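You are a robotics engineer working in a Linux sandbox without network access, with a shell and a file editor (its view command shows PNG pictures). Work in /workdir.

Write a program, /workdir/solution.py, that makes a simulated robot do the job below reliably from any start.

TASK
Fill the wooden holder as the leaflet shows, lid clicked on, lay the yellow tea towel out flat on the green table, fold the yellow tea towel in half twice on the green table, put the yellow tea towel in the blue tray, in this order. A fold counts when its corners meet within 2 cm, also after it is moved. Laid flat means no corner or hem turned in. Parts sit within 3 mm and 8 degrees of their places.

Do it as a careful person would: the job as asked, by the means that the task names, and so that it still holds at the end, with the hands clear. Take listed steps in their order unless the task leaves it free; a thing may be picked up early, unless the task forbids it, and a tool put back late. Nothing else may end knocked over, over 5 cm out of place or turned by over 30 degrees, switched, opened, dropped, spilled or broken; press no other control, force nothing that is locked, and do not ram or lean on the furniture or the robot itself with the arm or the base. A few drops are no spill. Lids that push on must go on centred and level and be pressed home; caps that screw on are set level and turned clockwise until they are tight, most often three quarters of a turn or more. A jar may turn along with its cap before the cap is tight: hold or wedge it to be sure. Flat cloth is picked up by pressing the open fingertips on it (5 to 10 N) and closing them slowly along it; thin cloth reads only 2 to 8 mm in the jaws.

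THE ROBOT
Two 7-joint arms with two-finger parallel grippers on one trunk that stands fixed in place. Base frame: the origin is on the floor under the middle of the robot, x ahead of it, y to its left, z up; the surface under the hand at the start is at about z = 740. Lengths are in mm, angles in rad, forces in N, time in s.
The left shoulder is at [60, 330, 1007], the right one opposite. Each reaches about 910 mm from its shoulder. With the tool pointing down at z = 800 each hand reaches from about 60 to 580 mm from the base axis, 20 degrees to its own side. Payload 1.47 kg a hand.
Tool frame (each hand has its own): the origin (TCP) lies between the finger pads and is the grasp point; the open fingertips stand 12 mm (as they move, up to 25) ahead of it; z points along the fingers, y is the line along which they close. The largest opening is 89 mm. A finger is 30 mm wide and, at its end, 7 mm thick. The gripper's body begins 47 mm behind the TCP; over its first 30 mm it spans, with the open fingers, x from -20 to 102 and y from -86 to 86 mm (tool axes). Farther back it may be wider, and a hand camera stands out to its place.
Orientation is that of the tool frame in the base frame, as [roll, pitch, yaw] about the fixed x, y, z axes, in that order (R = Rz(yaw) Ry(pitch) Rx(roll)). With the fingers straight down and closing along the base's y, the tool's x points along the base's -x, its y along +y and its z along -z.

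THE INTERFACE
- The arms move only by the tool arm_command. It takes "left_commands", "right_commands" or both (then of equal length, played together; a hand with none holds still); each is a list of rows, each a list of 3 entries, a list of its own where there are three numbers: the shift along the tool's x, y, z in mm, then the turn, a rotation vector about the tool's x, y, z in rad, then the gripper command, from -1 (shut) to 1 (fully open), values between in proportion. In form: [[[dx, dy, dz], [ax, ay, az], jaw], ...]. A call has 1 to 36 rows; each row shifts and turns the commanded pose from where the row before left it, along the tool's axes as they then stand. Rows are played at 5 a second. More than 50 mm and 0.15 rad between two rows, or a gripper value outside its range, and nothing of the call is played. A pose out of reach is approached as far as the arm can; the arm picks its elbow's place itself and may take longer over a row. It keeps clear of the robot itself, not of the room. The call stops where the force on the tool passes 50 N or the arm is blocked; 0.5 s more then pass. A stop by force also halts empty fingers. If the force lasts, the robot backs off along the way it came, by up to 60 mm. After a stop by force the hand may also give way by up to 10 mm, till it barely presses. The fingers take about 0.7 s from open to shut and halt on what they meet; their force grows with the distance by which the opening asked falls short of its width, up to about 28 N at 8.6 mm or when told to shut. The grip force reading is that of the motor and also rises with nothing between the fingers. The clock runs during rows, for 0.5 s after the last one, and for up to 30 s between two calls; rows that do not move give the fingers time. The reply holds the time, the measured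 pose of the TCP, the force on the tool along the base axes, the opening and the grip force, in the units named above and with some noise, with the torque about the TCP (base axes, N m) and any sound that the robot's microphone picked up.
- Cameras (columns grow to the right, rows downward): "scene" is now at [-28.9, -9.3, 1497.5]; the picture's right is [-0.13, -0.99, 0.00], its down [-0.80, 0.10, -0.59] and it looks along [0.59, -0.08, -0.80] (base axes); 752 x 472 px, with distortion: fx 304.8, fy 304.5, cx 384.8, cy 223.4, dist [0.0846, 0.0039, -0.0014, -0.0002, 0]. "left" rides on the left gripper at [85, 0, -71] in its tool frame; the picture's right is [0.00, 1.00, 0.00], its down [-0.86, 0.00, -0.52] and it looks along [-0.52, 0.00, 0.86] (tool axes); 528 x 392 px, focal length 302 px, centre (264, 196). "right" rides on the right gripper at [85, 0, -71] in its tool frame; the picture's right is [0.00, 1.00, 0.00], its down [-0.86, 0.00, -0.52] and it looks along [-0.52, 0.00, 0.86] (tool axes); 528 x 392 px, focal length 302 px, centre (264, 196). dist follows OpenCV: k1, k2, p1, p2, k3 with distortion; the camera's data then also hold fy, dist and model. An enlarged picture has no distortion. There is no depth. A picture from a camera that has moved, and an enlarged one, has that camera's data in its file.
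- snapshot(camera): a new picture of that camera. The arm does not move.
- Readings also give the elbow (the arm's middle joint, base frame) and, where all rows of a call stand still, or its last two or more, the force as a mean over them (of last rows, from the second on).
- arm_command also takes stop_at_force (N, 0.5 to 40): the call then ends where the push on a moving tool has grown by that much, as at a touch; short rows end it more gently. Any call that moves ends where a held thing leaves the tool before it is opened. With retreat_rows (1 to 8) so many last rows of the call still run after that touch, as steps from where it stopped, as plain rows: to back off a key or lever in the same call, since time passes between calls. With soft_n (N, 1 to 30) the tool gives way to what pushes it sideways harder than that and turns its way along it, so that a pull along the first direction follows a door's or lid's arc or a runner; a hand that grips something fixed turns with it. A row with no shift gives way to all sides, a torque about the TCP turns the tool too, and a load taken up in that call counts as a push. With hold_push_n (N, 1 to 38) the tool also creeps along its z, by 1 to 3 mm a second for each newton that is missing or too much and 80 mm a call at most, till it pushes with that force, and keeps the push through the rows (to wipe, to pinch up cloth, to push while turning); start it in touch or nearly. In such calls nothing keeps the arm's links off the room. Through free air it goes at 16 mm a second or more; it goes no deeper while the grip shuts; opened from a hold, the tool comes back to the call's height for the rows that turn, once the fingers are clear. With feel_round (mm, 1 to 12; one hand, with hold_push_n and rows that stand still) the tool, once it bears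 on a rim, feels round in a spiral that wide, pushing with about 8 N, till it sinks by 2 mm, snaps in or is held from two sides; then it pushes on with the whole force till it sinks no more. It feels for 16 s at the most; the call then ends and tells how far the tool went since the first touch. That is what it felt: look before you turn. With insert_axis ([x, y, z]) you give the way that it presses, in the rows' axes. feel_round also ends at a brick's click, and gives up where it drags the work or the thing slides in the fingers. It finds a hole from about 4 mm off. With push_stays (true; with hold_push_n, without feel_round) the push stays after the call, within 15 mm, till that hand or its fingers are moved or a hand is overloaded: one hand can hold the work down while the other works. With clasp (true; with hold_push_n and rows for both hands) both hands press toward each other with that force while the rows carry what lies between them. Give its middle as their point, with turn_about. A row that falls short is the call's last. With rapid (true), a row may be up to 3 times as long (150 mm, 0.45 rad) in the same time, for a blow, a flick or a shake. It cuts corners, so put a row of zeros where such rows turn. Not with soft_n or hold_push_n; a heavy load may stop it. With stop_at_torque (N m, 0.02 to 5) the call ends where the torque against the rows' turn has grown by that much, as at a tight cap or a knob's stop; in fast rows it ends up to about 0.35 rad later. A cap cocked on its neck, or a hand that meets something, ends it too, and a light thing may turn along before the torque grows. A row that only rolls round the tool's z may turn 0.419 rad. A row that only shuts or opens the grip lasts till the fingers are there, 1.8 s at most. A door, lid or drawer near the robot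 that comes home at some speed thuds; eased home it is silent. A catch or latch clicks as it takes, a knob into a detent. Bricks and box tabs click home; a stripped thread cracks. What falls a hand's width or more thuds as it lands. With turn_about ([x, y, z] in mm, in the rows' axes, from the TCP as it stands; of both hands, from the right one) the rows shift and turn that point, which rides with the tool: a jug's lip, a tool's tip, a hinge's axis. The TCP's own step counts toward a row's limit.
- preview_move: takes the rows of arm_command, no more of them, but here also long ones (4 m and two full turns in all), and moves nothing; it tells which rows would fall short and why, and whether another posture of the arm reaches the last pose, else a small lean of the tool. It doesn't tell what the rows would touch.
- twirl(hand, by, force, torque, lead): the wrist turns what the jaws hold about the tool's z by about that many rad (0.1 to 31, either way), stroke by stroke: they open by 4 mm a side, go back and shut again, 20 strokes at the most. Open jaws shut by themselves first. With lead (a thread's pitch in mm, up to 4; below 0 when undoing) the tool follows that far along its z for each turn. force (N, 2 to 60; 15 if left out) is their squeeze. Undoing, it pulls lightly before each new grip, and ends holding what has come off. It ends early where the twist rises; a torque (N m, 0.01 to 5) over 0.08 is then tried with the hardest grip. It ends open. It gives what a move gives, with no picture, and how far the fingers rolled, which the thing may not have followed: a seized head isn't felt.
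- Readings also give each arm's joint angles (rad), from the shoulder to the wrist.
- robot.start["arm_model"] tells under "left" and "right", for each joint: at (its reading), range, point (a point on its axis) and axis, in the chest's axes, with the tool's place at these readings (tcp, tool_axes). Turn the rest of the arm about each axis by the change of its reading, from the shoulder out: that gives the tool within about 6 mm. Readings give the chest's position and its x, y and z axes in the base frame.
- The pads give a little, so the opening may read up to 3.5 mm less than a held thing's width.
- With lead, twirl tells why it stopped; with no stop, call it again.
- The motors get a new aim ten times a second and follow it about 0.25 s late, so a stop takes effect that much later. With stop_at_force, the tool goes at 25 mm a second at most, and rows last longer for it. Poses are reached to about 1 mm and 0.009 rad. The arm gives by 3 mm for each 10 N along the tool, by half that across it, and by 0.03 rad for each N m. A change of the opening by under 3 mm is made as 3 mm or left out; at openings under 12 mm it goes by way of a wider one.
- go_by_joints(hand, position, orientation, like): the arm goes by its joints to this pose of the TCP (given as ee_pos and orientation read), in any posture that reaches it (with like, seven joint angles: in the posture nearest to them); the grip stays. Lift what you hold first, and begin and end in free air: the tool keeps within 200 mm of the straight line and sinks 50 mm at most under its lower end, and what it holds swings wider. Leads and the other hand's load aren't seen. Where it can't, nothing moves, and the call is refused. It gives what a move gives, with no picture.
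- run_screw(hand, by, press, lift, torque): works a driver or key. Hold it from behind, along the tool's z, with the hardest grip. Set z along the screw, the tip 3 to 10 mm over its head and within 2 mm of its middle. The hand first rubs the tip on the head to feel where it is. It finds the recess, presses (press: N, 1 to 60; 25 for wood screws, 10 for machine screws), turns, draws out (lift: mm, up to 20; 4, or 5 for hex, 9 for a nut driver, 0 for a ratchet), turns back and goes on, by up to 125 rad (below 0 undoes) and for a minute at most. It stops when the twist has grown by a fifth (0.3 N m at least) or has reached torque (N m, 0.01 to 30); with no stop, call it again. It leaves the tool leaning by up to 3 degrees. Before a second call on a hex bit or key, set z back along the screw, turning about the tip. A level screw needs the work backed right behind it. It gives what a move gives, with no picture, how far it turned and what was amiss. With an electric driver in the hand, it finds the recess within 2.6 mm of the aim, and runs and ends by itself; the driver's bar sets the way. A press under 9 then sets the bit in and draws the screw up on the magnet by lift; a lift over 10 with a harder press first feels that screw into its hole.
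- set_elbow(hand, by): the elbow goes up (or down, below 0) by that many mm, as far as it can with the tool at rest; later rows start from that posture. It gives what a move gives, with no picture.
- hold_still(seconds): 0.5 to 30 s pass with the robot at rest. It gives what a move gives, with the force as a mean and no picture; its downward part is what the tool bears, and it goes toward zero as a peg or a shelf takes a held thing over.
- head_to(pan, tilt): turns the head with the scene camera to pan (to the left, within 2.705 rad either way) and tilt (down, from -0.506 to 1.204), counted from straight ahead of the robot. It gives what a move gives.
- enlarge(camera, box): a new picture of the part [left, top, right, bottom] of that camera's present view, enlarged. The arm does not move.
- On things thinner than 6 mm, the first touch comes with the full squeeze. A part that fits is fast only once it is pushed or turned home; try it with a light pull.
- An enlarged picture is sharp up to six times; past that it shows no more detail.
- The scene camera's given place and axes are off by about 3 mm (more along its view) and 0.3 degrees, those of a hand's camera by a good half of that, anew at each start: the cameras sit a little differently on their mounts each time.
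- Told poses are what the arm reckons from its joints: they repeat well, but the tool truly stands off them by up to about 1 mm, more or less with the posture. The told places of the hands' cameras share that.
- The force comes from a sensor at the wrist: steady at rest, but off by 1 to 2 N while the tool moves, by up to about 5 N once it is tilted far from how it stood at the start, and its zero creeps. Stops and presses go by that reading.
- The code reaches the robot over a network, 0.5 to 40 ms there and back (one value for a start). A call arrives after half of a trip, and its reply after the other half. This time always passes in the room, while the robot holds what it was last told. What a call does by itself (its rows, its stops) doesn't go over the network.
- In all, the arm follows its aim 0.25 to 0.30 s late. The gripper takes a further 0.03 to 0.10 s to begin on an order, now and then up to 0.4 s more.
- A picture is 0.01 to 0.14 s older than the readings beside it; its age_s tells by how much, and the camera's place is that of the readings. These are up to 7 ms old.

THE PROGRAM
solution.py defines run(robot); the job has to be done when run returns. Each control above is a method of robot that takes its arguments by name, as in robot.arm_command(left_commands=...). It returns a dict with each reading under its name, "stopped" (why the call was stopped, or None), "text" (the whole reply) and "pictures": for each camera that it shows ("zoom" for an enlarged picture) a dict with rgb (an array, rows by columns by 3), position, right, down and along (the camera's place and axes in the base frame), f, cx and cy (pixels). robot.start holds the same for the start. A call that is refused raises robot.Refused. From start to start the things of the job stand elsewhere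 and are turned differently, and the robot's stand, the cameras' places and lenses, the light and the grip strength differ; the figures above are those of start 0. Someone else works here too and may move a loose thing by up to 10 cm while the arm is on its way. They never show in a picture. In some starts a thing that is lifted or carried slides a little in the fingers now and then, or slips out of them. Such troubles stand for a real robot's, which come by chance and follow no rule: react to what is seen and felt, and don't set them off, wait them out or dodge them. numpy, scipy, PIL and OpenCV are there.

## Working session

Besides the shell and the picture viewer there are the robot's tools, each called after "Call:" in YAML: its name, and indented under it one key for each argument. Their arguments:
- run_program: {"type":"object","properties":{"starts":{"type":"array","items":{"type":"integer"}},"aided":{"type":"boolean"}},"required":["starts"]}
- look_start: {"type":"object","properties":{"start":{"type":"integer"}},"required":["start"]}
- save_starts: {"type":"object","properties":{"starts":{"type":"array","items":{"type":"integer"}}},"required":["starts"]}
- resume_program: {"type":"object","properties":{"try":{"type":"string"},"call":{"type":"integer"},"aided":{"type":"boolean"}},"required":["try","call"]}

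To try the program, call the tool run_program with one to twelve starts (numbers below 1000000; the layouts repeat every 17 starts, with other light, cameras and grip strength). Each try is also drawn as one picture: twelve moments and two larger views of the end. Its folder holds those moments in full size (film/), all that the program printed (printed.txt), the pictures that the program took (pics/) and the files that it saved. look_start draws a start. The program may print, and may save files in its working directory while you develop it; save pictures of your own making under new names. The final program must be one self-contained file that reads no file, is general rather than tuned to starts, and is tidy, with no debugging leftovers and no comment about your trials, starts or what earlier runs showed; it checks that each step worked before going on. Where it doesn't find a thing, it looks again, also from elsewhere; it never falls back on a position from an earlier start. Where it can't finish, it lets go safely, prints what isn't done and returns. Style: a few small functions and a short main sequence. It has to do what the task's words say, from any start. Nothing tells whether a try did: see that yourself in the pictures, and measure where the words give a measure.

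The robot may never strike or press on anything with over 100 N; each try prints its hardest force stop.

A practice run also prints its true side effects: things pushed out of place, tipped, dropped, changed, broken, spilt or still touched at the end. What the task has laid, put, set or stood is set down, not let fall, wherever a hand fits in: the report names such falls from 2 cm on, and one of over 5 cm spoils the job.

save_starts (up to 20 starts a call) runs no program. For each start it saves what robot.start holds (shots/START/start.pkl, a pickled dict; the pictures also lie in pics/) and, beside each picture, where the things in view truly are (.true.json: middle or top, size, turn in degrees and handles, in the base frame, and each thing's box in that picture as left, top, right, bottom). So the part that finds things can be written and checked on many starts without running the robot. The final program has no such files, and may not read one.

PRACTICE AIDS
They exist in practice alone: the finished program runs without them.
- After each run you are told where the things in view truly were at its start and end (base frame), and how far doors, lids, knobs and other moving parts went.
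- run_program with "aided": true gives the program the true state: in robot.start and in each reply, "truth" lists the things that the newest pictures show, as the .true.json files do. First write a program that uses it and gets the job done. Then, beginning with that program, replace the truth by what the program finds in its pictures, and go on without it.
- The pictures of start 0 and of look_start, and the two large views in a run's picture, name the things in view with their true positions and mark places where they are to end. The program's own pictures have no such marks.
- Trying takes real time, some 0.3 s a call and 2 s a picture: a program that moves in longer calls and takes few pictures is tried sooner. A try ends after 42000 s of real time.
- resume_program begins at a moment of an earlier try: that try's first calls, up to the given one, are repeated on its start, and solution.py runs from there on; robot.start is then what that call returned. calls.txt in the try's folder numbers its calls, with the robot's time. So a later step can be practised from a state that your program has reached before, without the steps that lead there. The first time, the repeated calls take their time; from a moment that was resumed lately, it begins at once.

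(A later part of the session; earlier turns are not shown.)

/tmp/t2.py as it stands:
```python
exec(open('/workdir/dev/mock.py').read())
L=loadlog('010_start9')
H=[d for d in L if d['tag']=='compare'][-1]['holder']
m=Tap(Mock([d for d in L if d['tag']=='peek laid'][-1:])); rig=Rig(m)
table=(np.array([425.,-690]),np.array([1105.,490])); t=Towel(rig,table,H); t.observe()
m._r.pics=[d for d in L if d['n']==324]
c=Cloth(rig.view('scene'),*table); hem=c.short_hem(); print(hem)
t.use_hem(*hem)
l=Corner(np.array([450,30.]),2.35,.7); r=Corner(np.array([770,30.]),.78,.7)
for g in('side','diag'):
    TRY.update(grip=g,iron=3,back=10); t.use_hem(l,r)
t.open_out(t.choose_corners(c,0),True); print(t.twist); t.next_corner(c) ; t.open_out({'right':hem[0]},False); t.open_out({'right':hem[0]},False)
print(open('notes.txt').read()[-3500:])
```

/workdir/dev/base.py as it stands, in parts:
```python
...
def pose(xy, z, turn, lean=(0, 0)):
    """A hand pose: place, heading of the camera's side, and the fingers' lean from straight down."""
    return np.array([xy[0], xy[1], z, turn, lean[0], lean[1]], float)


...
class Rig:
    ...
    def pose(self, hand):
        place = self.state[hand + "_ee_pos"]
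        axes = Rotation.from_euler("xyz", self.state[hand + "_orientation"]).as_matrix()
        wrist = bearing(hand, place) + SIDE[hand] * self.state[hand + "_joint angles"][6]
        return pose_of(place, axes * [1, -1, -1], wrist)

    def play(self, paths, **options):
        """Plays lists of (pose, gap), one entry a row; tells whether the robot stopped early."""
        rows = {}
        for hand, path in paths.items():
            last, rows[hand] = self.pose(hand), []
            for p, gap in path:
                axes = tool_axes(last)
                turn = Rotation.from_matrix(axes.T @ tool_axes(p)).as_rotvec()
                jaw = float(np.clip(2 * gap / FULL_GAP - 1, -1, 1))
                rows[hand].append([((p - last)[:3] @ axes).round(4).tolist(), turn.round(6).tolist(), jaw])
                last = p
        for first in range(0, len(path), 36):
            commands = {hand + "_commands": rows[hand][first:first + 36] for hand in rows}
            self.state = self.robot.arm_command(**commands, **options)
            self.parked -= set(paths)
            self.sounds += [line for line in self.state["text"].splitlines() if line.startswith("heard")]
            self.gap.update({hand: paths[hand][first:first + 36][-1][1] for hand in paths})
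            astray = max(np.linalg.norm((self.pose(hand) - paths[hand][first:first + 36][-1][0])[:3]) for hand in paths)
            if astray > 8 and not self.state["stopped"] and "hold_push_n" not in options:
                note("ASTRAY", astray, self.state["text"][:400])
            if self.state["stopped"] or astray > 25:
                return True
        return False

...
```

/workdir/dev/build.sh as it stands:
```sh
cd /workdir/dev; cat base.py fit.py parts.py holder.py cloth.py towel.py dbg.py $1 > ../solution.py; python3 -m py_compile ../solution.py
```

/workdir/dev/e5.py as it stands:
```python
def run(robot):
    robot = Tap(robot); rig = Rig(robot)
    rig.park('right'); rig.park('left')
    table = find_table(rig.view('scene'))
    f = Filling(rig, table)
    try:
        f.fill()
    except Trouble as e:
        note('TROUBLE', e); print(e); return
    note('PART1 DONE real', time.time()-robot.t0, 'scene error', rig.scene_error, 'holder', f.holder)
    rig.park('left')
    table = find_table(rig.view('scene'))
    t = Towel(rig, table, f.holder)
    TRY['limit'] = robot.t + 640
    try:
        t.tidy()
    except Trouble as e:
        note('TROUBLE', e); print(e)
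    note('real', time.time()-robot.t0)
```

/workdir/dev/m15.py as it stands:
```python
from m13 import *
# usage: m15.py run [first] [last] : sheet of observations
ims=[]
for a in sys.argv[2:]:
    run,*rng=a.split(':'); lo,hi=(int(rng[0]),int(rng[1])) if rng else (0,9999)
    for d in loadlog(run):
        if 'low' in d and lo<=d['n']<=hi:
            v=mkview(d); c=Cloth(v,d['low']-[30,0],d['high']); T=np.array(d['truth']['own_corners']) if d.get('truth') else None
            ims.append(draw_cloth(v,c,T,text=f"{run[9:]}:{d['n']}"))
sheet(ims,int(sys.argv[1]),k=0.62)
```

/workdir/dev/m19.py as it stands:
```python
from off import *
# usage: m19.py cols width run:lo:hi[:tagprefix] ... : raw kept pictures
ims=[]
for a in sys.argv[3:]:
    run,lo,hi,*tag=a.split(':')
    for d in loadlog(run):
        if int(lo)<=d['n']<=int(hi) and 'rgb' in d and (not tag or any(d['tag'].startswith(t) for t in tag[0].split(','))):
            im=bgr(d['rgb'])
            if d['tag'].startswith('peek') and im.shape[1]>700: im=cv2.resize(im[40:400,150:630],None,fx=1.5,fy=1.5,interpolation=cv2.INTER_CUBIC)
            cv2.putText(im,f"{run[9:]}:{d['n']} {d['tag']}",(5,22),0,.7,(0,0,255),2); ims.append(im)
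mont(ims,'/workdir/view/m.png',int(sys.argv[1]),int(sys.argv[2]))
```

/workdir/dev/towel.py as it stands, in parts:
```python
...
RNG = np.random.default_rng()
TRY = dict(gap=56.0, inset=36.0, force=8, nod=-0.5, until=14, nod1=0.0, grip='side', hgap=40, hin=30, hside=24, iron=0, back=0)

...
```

```bash
cd /workdir/dev; cut -c1-330 ../runs/028_start9/notes.txt | grep -v "pinch \|release"; python3 m15.py 4 028_start9; python3 m19.py 4 460 028_start9:0:999:observe
```

```text
[5 447s] OBSERVE area 138 [310. 442. 306. 439.] [0.69, 0.55, 0.45, 0.13] [[459, -13, 741], [464, -325, 747], [905, -326, 744], [901, -20, 741]] open 0.95 top 752.0 sides [312. 441. 306. 442.] diag [545. 533.]
[5 447s] VARIANT {}
[5 447s] HEM -3.11 310.29
[13 478s] PINCHED left+right 40 0 8 ok [2.4, 2.6] 13.8 [4.4, 3.0] [2.2, 3.0] [1.6 0.  0. ] [1.6 0.  0. ]
[24 504s] OBSERVE area 96 [397. 303. 202. 305.] [0.58, 0.42, 0.35, 0.16, 0.14] [[759, 57, 741], [452, 66, 746], [558, -347, 747], [759, -117, 741]] open 0.66 top 762.0 sides [307. 426. 306. 174.] diag [451. 357.]
[32 535s] ASTRAY 9.28 time: 535.4
left_ee_pos: [471.5, 35.2, 781.2]
left_orientation: [-3.141, -0.396, -0.019]
left_contact_force: [-0.1, 0.1, 0.1]
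left_torque: [-0.06, 0.03, -0.02]
left_grip_width: 2.2
left_grip_force: 21.6
left_joint angles: [-1.62, -0.48, 2.36, 2.37, 0.298, 0.148, 0.538]
left_elbow: [105.0, 163.9, 1250.0]
right_ee_pos: [730.6, 29.4, 777.0]
right_orientation: [-3.14, -0.298, -0.024]
right_contact_for
[32 535s] PINCHED left+right 40 0 8 ok [1.7, 2.0] 13.7 [3.7, 5.9] [2.2, 2.2] [-0.02  0.4  -0.01] [-0.02  0.3  -0.01]
[36 546s]   stretched 257.88 [[560, -232, 1190], [562, 76, 1201], [540, 87, 801], [550, -226, 803]] open 0.06 top 1226.0 sides [308. 401. 313. 387.] diag [503. 500.]
[36 546s] place [ 665.11 -170.  ] 0.0 21.66
[46 570s] OBSERVE area 139 [312. 434. 305. 452.] [0.61, 0.54, 0.36, 0.26] [[891, -318, 741], [909, -21, 746], [460, 0, 742], [458, -315, 741]] open 0.93 top 770.0 sides [298. 450. 315. 433.] diag [536. 538.]
[46 570s] VARIANT {'iron': 3}
[46 570s] HEM -3.14 312.14
[54 595s] PINCHED left+right 40 0 8 ok [2.5, 2.6] 9.4 [5.9, 4.1] [3.0, 3.3] [1.57 0.   0.  ] [1.57 0.   0.  ]
[67 623s] OBSERVE area 104 [400. 320. 201. 310.] [0.61, 0.44, 0.39, 0.16, 0.0] [[530, -329, 741], [753, -113, 741], [766, 55, 741], [459, 70, 741]] open 0.71 top 761.0 sides [310. 169. 307. 405.] diag [451. 346.]
[75 649s] ASTRAY 8.59 time: 648.7
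left_ee_pos: [477.9, 39.5, 781.1]
left_orientation: [-3.138, -0.398, -0.052]
left_contact_force: [-0.2, -0.1, 0.2]
left_torque: [-0.01, 0.01, -0.01]
left_grip_width: 3.0
left_grip_force: 7.8
left_joint angles: [-1.669, -0.469, 2.391, 2.372, 0.295, 0.129, 0.487]
left_elbow: [111.9, 168.1, 1251.0]
right_ee_pos: [740.1, 26.4, 777.1]
right_orientation: [3.138, -0.352, -0.051]
right_contact
[75 649s] PINCHED left+right 40 0 8 ok [1.9, 2.1] 9.4 [3.0, 2.2] [3.0, 2.2] [-0.05  0.4  -0.02] [-0.05  0.35 -0.02]
[79 658s]   stretched 263.74 [[546, 89, 805], [561, -223, 802], [560, -229, 1190], [559, 81, 1198]] open 0.05 top 1227.0 sides [312. 388. 310. 393.] diag [500. 499.]
[79 658s] place [ 665.11 -170.  ] 0.0 21.31
[91 684s] OBSERVE area 142 [313. 446. 311. 440.] [0.77, 0.68, 0.48, 0.26] [[466, 4, 745], [460, -311, 743], [907, -321, 741], [904, -9, 741]] open 0.98 top 755.0 sides [315. 447. 312. 438.] diag [548. 537.]
[91 684s] VARIANT {'iron': 0, 'back': 15}
[91 684s] HEM 3.13 312.8
[99 704s] PINCHED right+left 40 0 8 ok [2.5, 2.4] 3.7 [2.2, 2.2] [2.2, 2.2] [1.56 0.   0.  ] [1.56 0.   0.  ]
[111 734s] OBSERVE area 97 [388. 308. 203. 308.] [0.72, 0.64, 0.43, 0.1, 0.06] [[757, 48, 741], [445, 52, 743], [506, -309, 741], [745, -111, 741]] open 0.67 top 768.0 sides [312. 366. 310. 159.] diag [436. 341.]
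[119 764s] ASTRAY 9.64 time: 764.3
left_ee_pos: [467.2, 21.8, 780.3]
left_orientation: [3.138, -0.401, -0.002]
left_contact_force: [-0.2, -0.2, 0.1]
left_torque: [0.0, -0.01, -0.02]
left_grip_width: 3.0
left_grip_force: 4.0
left_joint angles: [-1.567, -0.51, 2.339, 2.347, 0.337, 0.166, 0.559]
left_elbow: [97.1, 154.8, 1245.2]
right_ee_pos: [727.3, 19.3, 776.0]
right_orientation: [-3.14, -0.253, -0.005]
right_contact_for
[119 764s] PINCHED left+right 40 0 8 ok [2.0, 2.3] 14.0 [3.3, 3.0] [3.0, 3.0] [-0.01  0.4  -0.  ] [-0.01  0.25 -0.  ]
[123 774s]   stretched 265.08 [[550, -236, 1200], [561, 76, 1200], [551, 62, 798], [552, -251, 817]] open 0.06 top 1227.0 sides [312. 402. 314. 383.] diag [500. 504.]
[123 774s] place [ 665.11 -170.  ] 0.0 21.31
[128 790s] ASTRAY 8.45 time: 790.4
left_ee_pos: [830.0, -29.9, 821.9]
left_orientation: [-2.214, -0.36, -1.747]
left_contact_force: [-0.3, 0.2, -0.2]
left_torque: [-0.08, -0.02, -0.04]
left_grip_width: 40.0
left_grip_force: 0.1
left_joint angles: [-2.389, -1.319, 2.621, 0.878, 1.485, 0.145, -2.103]
left_elbow: [293.2, 146.8, 1035.9]
right_ee_pos: [838.8, -303.1, 831.0]
right_orientation: [-2.77, 0.012, -1.569]
right_con
[134 799s] OBSERVE area 138 [314. 422. 306. 436.] [0.65, 0.44, 0.21, 0.21] [[909, -317, 741], [900, -18, 741], [461, -29, 741], [477, -345, 741]] open 0.93 top 771.0 sides [299. 439. 316. 433.] diag [533. 535.]
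[134 799s] VARIANT {'grip': 'diag', 'back': 0}
[134 799s] HEM -3.09 313.77
[141 814s] PINCHED left+right 56.0 0 8 EMPTY [2.1, 25.1] 0.0 [55.9, 55.5] [55.9, 55.5] [-0.73  0.    0.  ] [0.84 0.   0.  ]
[143 816s] TROUBLE 
[143 816s] real 1405.0
```

View /workdir/view/m.png

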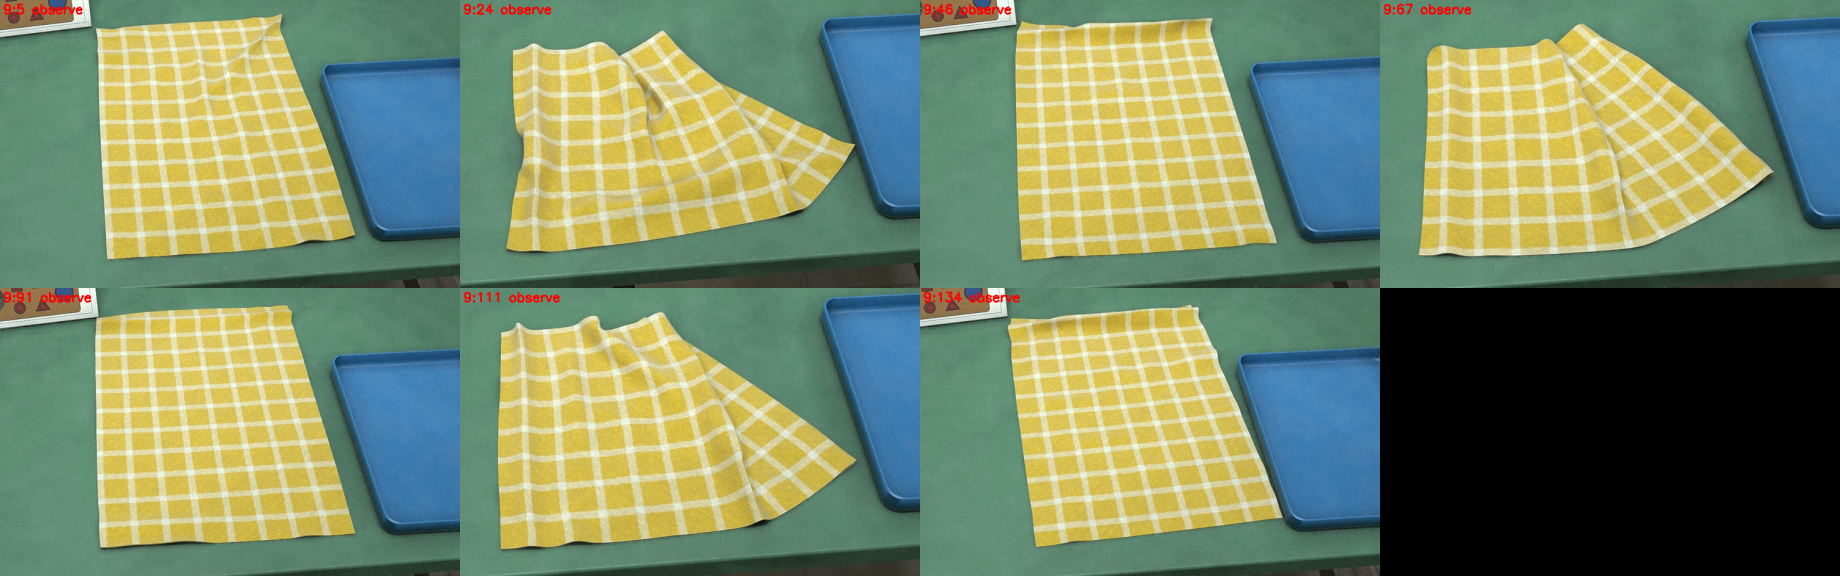

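```bash
cd /workdir/dev; cat holder.py; tail -32 ../runs/026_start21/notes.txt | cut -c1-250
```

```text
# ---------------------------------------------------------------- filling the holder

HAND = "left"
CLEAR = TABLE + 78  # a carried part's underside passes over everything at this height
PECKS = np.vstack([[0, 0], circle(1, 6), circle(1.9, 12), circle(2.8, 16)]) - [0.9, 0]  # in the hand's axes


def finger_blinds(rig):
    """Solids that hold the two fingers."""
    hand, gap = rig.pose(HAND), rig.width(HAND)
    finger = prism(box(37, 22), -finger_reach(gap) - 2, 40)
    return [placed(hand, finger + [0, side * (gap / 2 + 9), 0]) for side in (-1, 1)]


def grasp_pose(part, at, turn, pitch):
    """The hand's pose when it holds the part whose underside is at `at`."""
    tips = placed(at, [0, 0, part.tips + 15 * np.sin(pitch) * (part.tips < 10)])
    return tips_at(pose(at, 0, turn, pitch * heading(turn)), tips, part.width)


def room_around(view, part, at, table):
    """A map of how far the table is free around a part."""
    grid = Map(at[:2] - 90, at[:2] + 90, 1.5)
    taken = grid.layer(view, ~colours(view)["green"], TABLE + 15) > 0.5
    taken &= ((grid.xy > table[0] + 15) & (grid.xy < table[1] - 15)).all(-1)
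    for solid in solids_of(part):
        own = view.on_plane(view.pixels(placed(at, solid)), TABLE + 15)
        taken &= ~ndimage.binary_dilation(grid.filled(own), iterations=3)
    taken[0, 0] = True
    return grid, ndimage.distance_transform_edt(~taken) * grid.cell


class Filling:
    """Puts the parts into the holder, with the left hand."""

    def __init__(self, rig, table):
        self.rig, self.table = rig, table
        self.filled, self.spots, self.holder = [], {}, None
        self.levels = []  # the table's height as the hand's camera has seen it

    def levelled(self, p):
        return pose(p, np.median(self.levels), p[3])

    def overviews(self):
        """Views of the parts' side of the table: the head's first, then the hand's from several places."""
        rig, (low, high) = self.rig, self.table
        rig.park(HAND)
        area = np.array([[low[0], high[1]], [low[0], high[1] - 700], [low[0] + 480, high[1] - 350]])
        yield rig.close_view("scene", rig.view("scene"), at_height(area, TABLE))
        for ahead, across in [(120, 170), (330, 170), (330, 430), (120, 430), (120, 700)]:
            yield rig.look(HAND, (min(low[0] + ahead, 650), high[1] - across), 260)

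    def seat(self, part):
        return pose(placed(self.holder, part.seat), self.holder[2] + part.seat[2], self.holder[3])

    def seated_solids(self):
        return [placed(self.seat(part), solid * [1.1, 1.1, 1]) for part in self.filled for solid in solids_of(part)]

    def is_loose(self, xy):
        inside = (abs(turned(xy - self.holder[:2], -self.holder[3])) < np.array(HOLDER[:2]) / 2).all()
        return not inside and (xy > self.table[0] - 25).all() and (xy < self.table[1] + 25).all()

    def survey(self, view):
        """Notes where the view shows the parts that are still to go in."""
        grid = Map(self.table[0] + [-25, 350], self.table[1] + [-100, 25], 1.25)
        for part in RINGS + [STAMPS[0], POT, LID]:
            if part.kind == "stamp" or part not in self.filled:
                self.spots[self.key(part)] = [xy for xy in spot_parts(view, grid, part) if self.is_loose(xy)][:6]

    @staticmethod
    def key(part):
        return part.kind if part.kind == "stamp" else part.name

    def find_holder(self):
        """Fixes the holder's pose with the hand's camera, starting where it was seen last."""
        rig, views, guess = self.rig, self.overviews(), self.holder
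        while True:
            if guess is not None:
                rig.rise(HAND, TABLE + 160)
                rig.move({HAND: upright(HAND, guess, TABLE + 210)}, step=30, rest=1)
                view = rig.view(HAND)
                found = spot_holder(view, Map(guess[:2] - 260, guess[:2] + 260, 4), self.filled)
                note("holder", guess, found)
                if found is not None:
                    break
            view = next(views, None)
            if view is None:
                raise Trouble("the holder is nowhere to be seen")
            guess = spot_holder(view, Map(*self.table, 4), self.filled)
            if guess is not None and self.holder is None:
                self.holder = guess
                self.survey(view)
        if self.levels:
            found[3] = self.holder[3] + wrap(found[3] - self.holder[3], np.pi)
        elif np.linalg.norm(self.holder[:2] - found[:2]) < 15:
            rig.scene_error = self.holder[:3] - at_height(found[:2], TABLE)
        self.levels.append(found[2])
        self.holder = self.levelled(found)
        return view

    def inspect(self, xy, parts):
        """Looks at a place from above; gives (part, pose, view) if one of the parts stands there or near."""
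        for _ in range(2):
            view = self.rig.look(HAND, xy, 130)
            near = [spot for spot in spot_parts(view, Map(xy - 140, xy + 140, 1.25), parts[0]) if self.is_loose(spot)]
            if not near:
                note("nothing at", xy, parts[0].name)
                return None
            last, xy = xy, min(near, key=lambda spot: np.linalg.norm(spot - xy))
            if np.linalg.norm(xy - last) < 30:
                break
        close = self.rig.close_view(HAND, view, prism(box(75, 75) + xy, TABLE, TABLE + 50))
        p, share, part = max(((*fit_loose(close, part, xy), part) for part in parts), key=lambda fit: fit[1])
        note("inspect", part.name, p[:4], share)
        if share < (0.75 if part.kind == "stamp" else 0.55):
            return None
        self.levels.append(p[2])
        return part, self.levelled(p), view

    def find(self, parts):
        views = self.overviews()
        while True:
            spots = self.spots.get(self.key(parts[0]), [])
            while spots:
                if found := self.inspect(spots.pop(0), parts):
                    return found
            view = next(views, None)
            if view is None:
                raise Trouble(f"the {parts[0].name} is nowhere to be seen")
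            self.survey(view)

    def choose_grasp(self, part, at, view):
        """The hand's pose on the part: with room for the fingers, and in reach here and over the seat."""
        grid, room = room_around(view, part, at, self.table)
        fingers = np.array([[x, side * (part.width / 2 + y)] for x in range(-16, 17, 4) for y in (5, 12, 19)
                            for side in (-1, 1)])
        choices = []
        for twist in np.arange(-2.0, 2.01, 0.1):
            turn = bearing(HAND, at) + twist
            for pitch in np.arange(0, 0.4, 0.04):
                grasp = grasp_pose(part, raised(at, TABLE - np.median(self.levels)), turn, pitch)
                over = carried(grasp, at, self.goal(part, at, grasp))
                if in_reach(HAND, raised(grasp, 70)) and in_reach(HAND, raised(over, 70)):
                    free = min(grid.value(room, turned(fingers, turn) + at[:2]).min(), 10)
                    choices.append((abs(twist) + abs(over[3] - bearing(HAND, over)) + 12 * pitch - free, grasp))
                    break
        if not choices:
            raise Trouble(f"the {part.name} is out of reach")
        return min(choices, key=lambda choice: choice[0])[1]

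    def goal(self, part, held, hand):
        """The pose on its seat that the held part gets to with the wrist least turned."""
        seat = self.seat(part)
        turn = held[3] + bearing(HAND, seat) - hand[3]
        if part.sides:
            turn += wrap(seat[3] - turn, 2 * np.pi / part.sides)
        elif part.kind != "ring":  # the fingers pass between the stamps' stems
            turn += wrap(seat[3] - bearing(HAND, seat), np.pi / 2)
        return pose(seat, seat[2], turn)

    def holds(self, part):
        return abs(self.rig.width(HAND) - part.width + 1.5) < 4

    def grip(self, part):
        """Shuts the fingers on the part; tells whether they hold it."""
        rig, here = self.rig, self.rig.pose(HAND)
        rig.move({HAND: here}, gap=part.width + 4, rest=1)
        rig.move({HAND: here}, gap=part.width - 10, rest=2)
        if self.holds(part):
            return True
        note("EMPTY", rig.width(HAND))
        self.let_go(part)
        return False

    def let_go(self, part):
        self.rig.move({HAND: self.rig.pose(HAND)}, gap=part.width + 10, rest=2)

    def pick(self, part, at, view):
        """Grips the part; gives its pose between the fingers, or None."""
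        rig, grasp = self.rig, self.choose_grasp(part, at, view)
        above = raised(grasp, part.height - part.tips + 12)
        rig.move({HAND: [raised(grasp, 70), above]}, gap=part.width + 18, step=30, rest=2)
        view = rig.view(HAND)
        seen, share = fit_pose(view, part_edges(view, part), at, [3, 3, 0, 0.1 * bool(part.sides), 0, 0],
                               finger_blinds(rig))
        note("pregrasp", (seen - at)[:4], share, grasp[3:])
        if share < 0.15 or np.linalg.norm(seen[:2] - at[:2]) > 5:
            keep("pregrasp", view, at=at, part=part.name, blinds=finger_blinds(rig))
            return None
        grasp[:2] += seen[:2] - at[:2]
        if rig.move({HAND: grasp}, step=5, stop_at_force=6) or not self.grip(part):
            note("BUMP")
            return None
        across = heading(grasp[3] + np.pi / 2)
        seen[:2] -= (seen[:2] - rig.pose(HAND)[:2]) @ across * across
        return seen

    def carry(self, held, to, **options):
        """Moves the held part to a pose; gives the pose that it has then."""
        hand = self.rig.pose(HAND)
        self.rig.move({HAND: carried(hand, held, to)}, **options)
        return carried(held, hand, self.rig.pose(HAND))

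    def compare(self, part, held):
        """Fits the held part and the holder in one picture; gives the part's pose and whether the holder is there."""
        rig = self.rig
        view, blinds = rig.view(HAND), finger_blinds(rig)
        close = rig.close_view(HAND, view, placed(held, prism(circle(max(part.width, 36) / 2 + 6), 0, part.height)))
        edges, spin = part_edges(close, part), 0.1 * bool(part.sides)
        seen, share = fit_pose(close, edges, held, [2, 2, 0, spin, 0.03, 0.03], blinds)
        slid, better = fit_pose(close, edges, held, [4, 4, 4, 3 * spin, 0.1, 0.1], blinds, (8, 5, 3, 1.5, 0.8))
        note("   free fit", np.r_[(slid - held)[:3] @ frame(rig.pose(HAND)), np.degrees((slid - held)[3:])], better)
        if better > share + 0.2:
            seen, share = slid, better
        blinds += [placed(seen, solid * [1.15, 1.15, 1]) for solid in solids_of(part)] + self.seated_solids()
        holder, agree = fit_pose(view, holder_edges(view, self.filled), self.levelled(self.holder),
                                 [5, 5, 0, 0.1, 0, 0], blinds, (9, 5, 3, 1.5, 0.8))
        note("compare part", np.r_[(seen - held)[:3] @ frame(rig.pose(HAND)), np.degrees((seen - held)[3:])], round(share, 2),
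             "holder", np.r_[(holder - self.holder)[:3], np.degrees((holder - self.holder)[3])], round(agree, 2))
        keep("compare", view, close=vars(close), held=held, seen=seen, holder=holder, guess=self.holder, blinds=blinds,
             part=part.name, hand=rig.pose(HAND), width=rig.width(HAND), filled=[p.name for p in self.filled])
        if agree > 0.45:
            self.holder = holder
        return seen if share > 0.3 else held, agree > 0.45

    def align(self, part, held):
        """Brings the held part over its seat; gives its pose, or None if it has left the fingers."""
        rig = self.rig
        held = self.carry(held, raised(held, CLEAR - held[2]), step=20)
        for _ in range(6):
            if self.holds(part):
                goal = self.goal(part, held, rig.pose(HAND))
                held = self.carry(held, raised(goal, CLEAR - goal[2]), step=20, rest=2)
            if not self.holds(part):
                return None
            held, there = self.compare(part, held)
            if not there:
                hand = rig.pose(HAND)
                self.find_holder()
                held = carried(held, hand, rig.pose(HAND))
            elif np.linalg.norm((held - self.goal(part, held, rig.pose(HAND)))[[0, 1, 3]] * [1, 1, 60]) < 6:
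                return held
        raise Trouble("the holder does not keep its place")

    def insert(self, part, held):
        """Lowers the part into its seat and lets go of it there; tells whether that worked."""
        for pecks in (PECKS[:7], PECKS[:19], PECKS):
            held = self.align(part, held)
            if held is None:
                return False
            goal = self.goal(part, held, self.rig.pose(HAND))
            held = self.carry(held, raised(goal, held[2] - goal[2]))
            held = self.carry(held, raised(goal, part.depth + 4), step=12, rest=1)
            for offset in turned(pecks, self.rig.pose(HAND)[3]):
                aim = goal + np.r_[offset, 0, 0, 0, 0]
                held = self.carry(held, raised(aim, part.depth + 3), rest=1)
                held = self.carry(held, raised(aim, -3), step=1.5, stop_at_force=4)
                note("down", offset, (held - goal)[:3], self.rig.force(HAND), self.rig.width(HAND), (self.rig.state["stopped"] or "")[:60])
                if not self.holds(part):
                    return False
                if held[2] - goal[2] < 3:
                    self.let_go(part)
                    return True
                held = self.carry(held, raised(held, goal[2] + part.depth + 3 - held[2]))
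        raise Trouble(f"the {part.name} does not go into its seat")

    def is_seated(self, part, view):
        """Whether a view from above the holder shows the part in its seat."""
        seat = self.seat(part)
        close = self.rig.close_view(HAND, view, placed(seat, prism(circle(40), 0, part.height)))
        p, share = fit_pose(close, part_edges(close, part), seat, [3, 3, 3, 0.1 * bool(part.sides), 0.1, 0.1])
        note("seated?", part.name, p - seat, share)
        return share > 0.4 and np.linalg.norm((p - seat)[:3]) < 3.5 and np.linalg.norm((p - seat)[3:]) < 0.13

    def recover(self, part, home):
        """Sees where a part has fallen, and stands it on its old place if it leans; tells whether it is seated."""
        rig, xy = self.rig, self.rig.pose(HAND)[:2]
        note("SLIPPED", rig.width(HAND), xy, rig.state["stopped"])
        if np.linalg.norm(xy - self.seat(part)[:2]) < 60 and self.is_seated(part, self.find_holder()):
            return True
        for reach in (130, 30):
            view = rig.look(HAND, xy, 60 + reach + 60 * (reach < 50))
            at, share = fit_fallen(view, part, xy, reach, [(done, self.seat(done)) for done in self.filled])
            note("fallen", at, share, [t for n, t in TAP.truth.items() if part.name.split()[0] in n])
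            keep("fallen", view, at=at, part=part.name, xy=xy, holder=self.holder, filled=[p.name for p in self.filled])
            xy = at[:2]
        tilt = np.linalg.norm(at[4:])
        if share > 0.4 and (tilt > 0.12 or not self.is_loose(xy)):
            turn = bearing(HAND, xy) + (wrap(angle_of(at[4:]) - bearing(HAND, xy), np.pi) if tilt > 0.12 else 0)
            grasp = grasp_pose(part, at, turn, np.clip(at[4:] @ heading(turn), -0.35, 0.8))
            rig.move({HAND: raised(grasp, 70)}, gap=part.width + 18, rest=1)
            rig.move({HAND: grasp}, step=5, stop_at_force=6)
            if self.grip(part):
                held = self.carry(at, raised(at, max(CLEAR + 10 - at[2], 40)), step=20)
                level = pose(home, CLEAR, at[3])
                held = self.carry(self.carry(held, level, step=20), raised(level, TABLE + 25 - CLEAR), step=20)
                self.carry(held, raised(level, TABLE - 5 - CLEAR), step=3, stop_at_force=4)
                self.let_go(part)
                xy = home[:2]
        self.spots[self.key(part)].insert(0, xy)
        return False

    def click_lid(self):
        """Presses the lid home with the shut fingers."""
        rig = self.rig
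        top = raised(self.seat(LID), LID.height)
        for _ in range(3):
            rig.rise(HAND, top[2] + 60)
            above = tips_at(upright(HAND, top, top[2] + 45), top[:3] + [0, 0, 12], 0)
            rig.move({HAND: above}, gap=0, rest=2)
            rig.sounds.clear()
            rig.move({HAND: raised(above, -20)}, step=1.5, stop_at_force=5)
            note("touch", (rig.pose(HAND) - above)[:3])
            for _ in range(14):
                force = rig.force(HAND)
                if rig.sounds or np.linalg.norm(force) > 41:
                    break
                rig.move({HAND: rig.pose(HAND) + np.r_[0.15 * force[:2], -2.5, 0, 0, 0]}, step=1)
                note("pressed", (rig.pose(HAND) - above)[:3], rig.force(HAND), rig.sounds, rig.state["stopped"])
            rig.rise(HAND)
            if any("snap" in sound or "click" in sound for sound in rig.sounds):
                return
        raise Trouble("the lid did not click")

    def place(self, parts):
        """Puts one of these parts into the holder."""
        for _ in range(8):
            part, at, view = self.find(parts)
            held = self.pick(part, at, view)
            if held is None:
                self.spots[self.key(part)].insert(0, at[:2])
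            elif self.insert(part, held) or self.recover(part, at):
                self.filled.append(part)
                return
        raise Trouble(f"the {part.name} is not in the holder")

    def fill(self):
        self.find_holder()
        for parts in [[ring] for ring in RINGS] + [STAMPS] * 4 + [[POT], [LID]]:
            self.place([part for part in parts if part not in self.filled])
        self.click_lid()
        view = self.find_holder()
        keep("filled", view, holder=self.holder)
        for part in STAMPS + [RINGS[-1], LID]:
            self.is_seated(part, view)
[96 119s] inspect triangular stamp [491.07 517.59 737.86   1.74] 1.0
[98 121s] pregrasp [ 0.04  0.07  0.   -0.01] 0.99 [0.41 0.   0.  ]
[105 132s]    free fit [-0.54 -2.13  0.94  2.32 -0.76  0.65] 1.0
[105 132s] compare part [-1.04 -2.1  -0.01  2.34 -0.2   0.03] 1.0 holder [-0.87  3.91  0.07 -0.05] 0.86
[109 138s] down [-0.57  0.7 ] [-0.16  0.15 -0.  ] [-0.2 -0.1  0.3] 13.6 stopped in row 10 (left hand): the force on the tool changed
[114 143s] inspect round stamp [579.36 430.18 737.74   0.  ] 1.0
[116 145s] pregrasp [0.04 0.09 0.   0.  ] 1.0 [0.19 0.   0.  ]
[123 154s]    free fit [-0.28 -1.44  0.98  0.   -0.99  0.06] 1.0
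[123 154s] compare part [-0.74 -1.45  0.01  0.   -0.04 -0.02] 1.0 holder [ 0.21 -3.27 -0.06  0.1 ] 0.99
[127 160s] down [-0.9   0.04] [-0.49 -0.45 -0.8 ] [ 0.2 -0.2  0.2] 14.0 stopped in row 10 (left hand): the force on the tool changed
[132 164s] inspect square stamp [662.57 307.54 737.67   0.9 ] 1.0
[134 167s] pregrasp [-0.3   2.25  0.    0.  ] 0.99 [-0.54  0.1  -0.06]
[141 175s]    free fit [ 0.11 -1.62 -0.36 -0.51 -0.48 -0.03] 1.0
[141 175s] compare part [ 0.28 -1.61 -0.04 -0.46 -0.73 -0.07] 1.0 holder [ 1.1  -0.59 -0.06 -0.05] 0.9
[145 182s] down [-0.9  -0.08] [-1.03  0.01  0.02] [0.6 0.  0. ] 14.0 stopped in row 10 (left hand): the force on the tool changed
[150 186s] inspect oblong stamp [724.83 507.08 738.18   0.21] 1.0
[152 190s] pregrasp [ 6.62 -0.03  0.   -0.01] 0.97 [ 1.76 -0.02  0.12]
[156 194s] inspect oblong stamp [725.03 506.9  738.34   0.21] 1.0
[158 198s] pregrasp [6.4  0.18 0.   0.  ] 0.98 [ 1.76 -0.02  0.12]
[162 202s] inspect oblong stamp [724.98 507.06 738.2    0.21] 1.0
[164 206s] pregrasp [ 6.49 -0.06  0.    0.  ] 0.94 [ 1.76 -0.02  0.12]
[168 210s] inspect oblong stamp [725.11 506.88 737.99   0.21] 1.0
[170 214s] pregrasp [ 6.38  0.32  0.   -0.01] 0.94 [ 1.76 -0.02  0.12]
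[174 218s] inspect oblong stamp [724.92 507.04 738.39   0.21] 1.0
[176 222s] pregrasp [ 6.43 -0.07  0.    0.  ] 1.0 [ 1.76 -0.02  0.12]
[180 227s] inspect oblong stamp [724.98 506.94 738.35   0.21] 1.0
[182 231s] pregrasp [6.42 0.15 0.   0.  ] 1.0 [ 1.76 -0.02  0.12]
[186 235s] inspect oblong stamp [725.06 507.17 738.03   0.21] 1.0
[188 239s] pregrasp [ 6.33  0.07  0.   -0.  ] 0.95 [ 1.76 -0.02  0.12]
[192 244s] inspect oblong stamp [725.15 507.08 738.07   0.21] 1.0
[194 248s] pregrasp [ 6.15 -0.07  0.   -0.  ] 1.0 [ 1.76 -0.02  0.12]
[194 248s] TROUBLE the oblong stamp is not in the holder
```

```bash
cd /workdir/dev; python3 - <<'E'
s=open('holder.py').read()
s=s.replace("if share < 0.15 or np.linalg.norm(seen[:2] - at[:2]) > 5:","if share < 0.15 or np.linalg.norm(seen[:2] - at[:2]) > (12 if share > 0.7 else 5):")
open('holder.py','w').write(s)
s=open('towel.py').read()
s=s.replace("iron=0, back=0","iron=3, back=0")
open('towel.py','w').write(s)
s=open('base.py').read()
s=s.replace('''astray > 8 and not''','''astray > 12 and not''').replace('self.state["text"][:400])','{h: self.pose(h) - paths[h][first:first + 36][-1][0] for h in paths}, self.state["text"].splitlines()[-1][:200])')
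open('base.py','w').write(s)
E
sed -i 's/+ 640/+ 600/' e5.py; sh build.sh e5.py; python3 /tmp/t2.py | tail -3
```

```text
(array([ 469.61, -331.25]), array([461.05, -13.59]))
Traceback (most recent call last):
  File "/tmp/t2.py", line 8, in <module>
    t.use_hem(*hem)
    ~~~~~~~~~^^^^^^
  File "<string>", line 1384, in use_hem
  File "<string>", line 1377, in turn_aside
  File "<string>", line 1034, in tip_near
Lost
```

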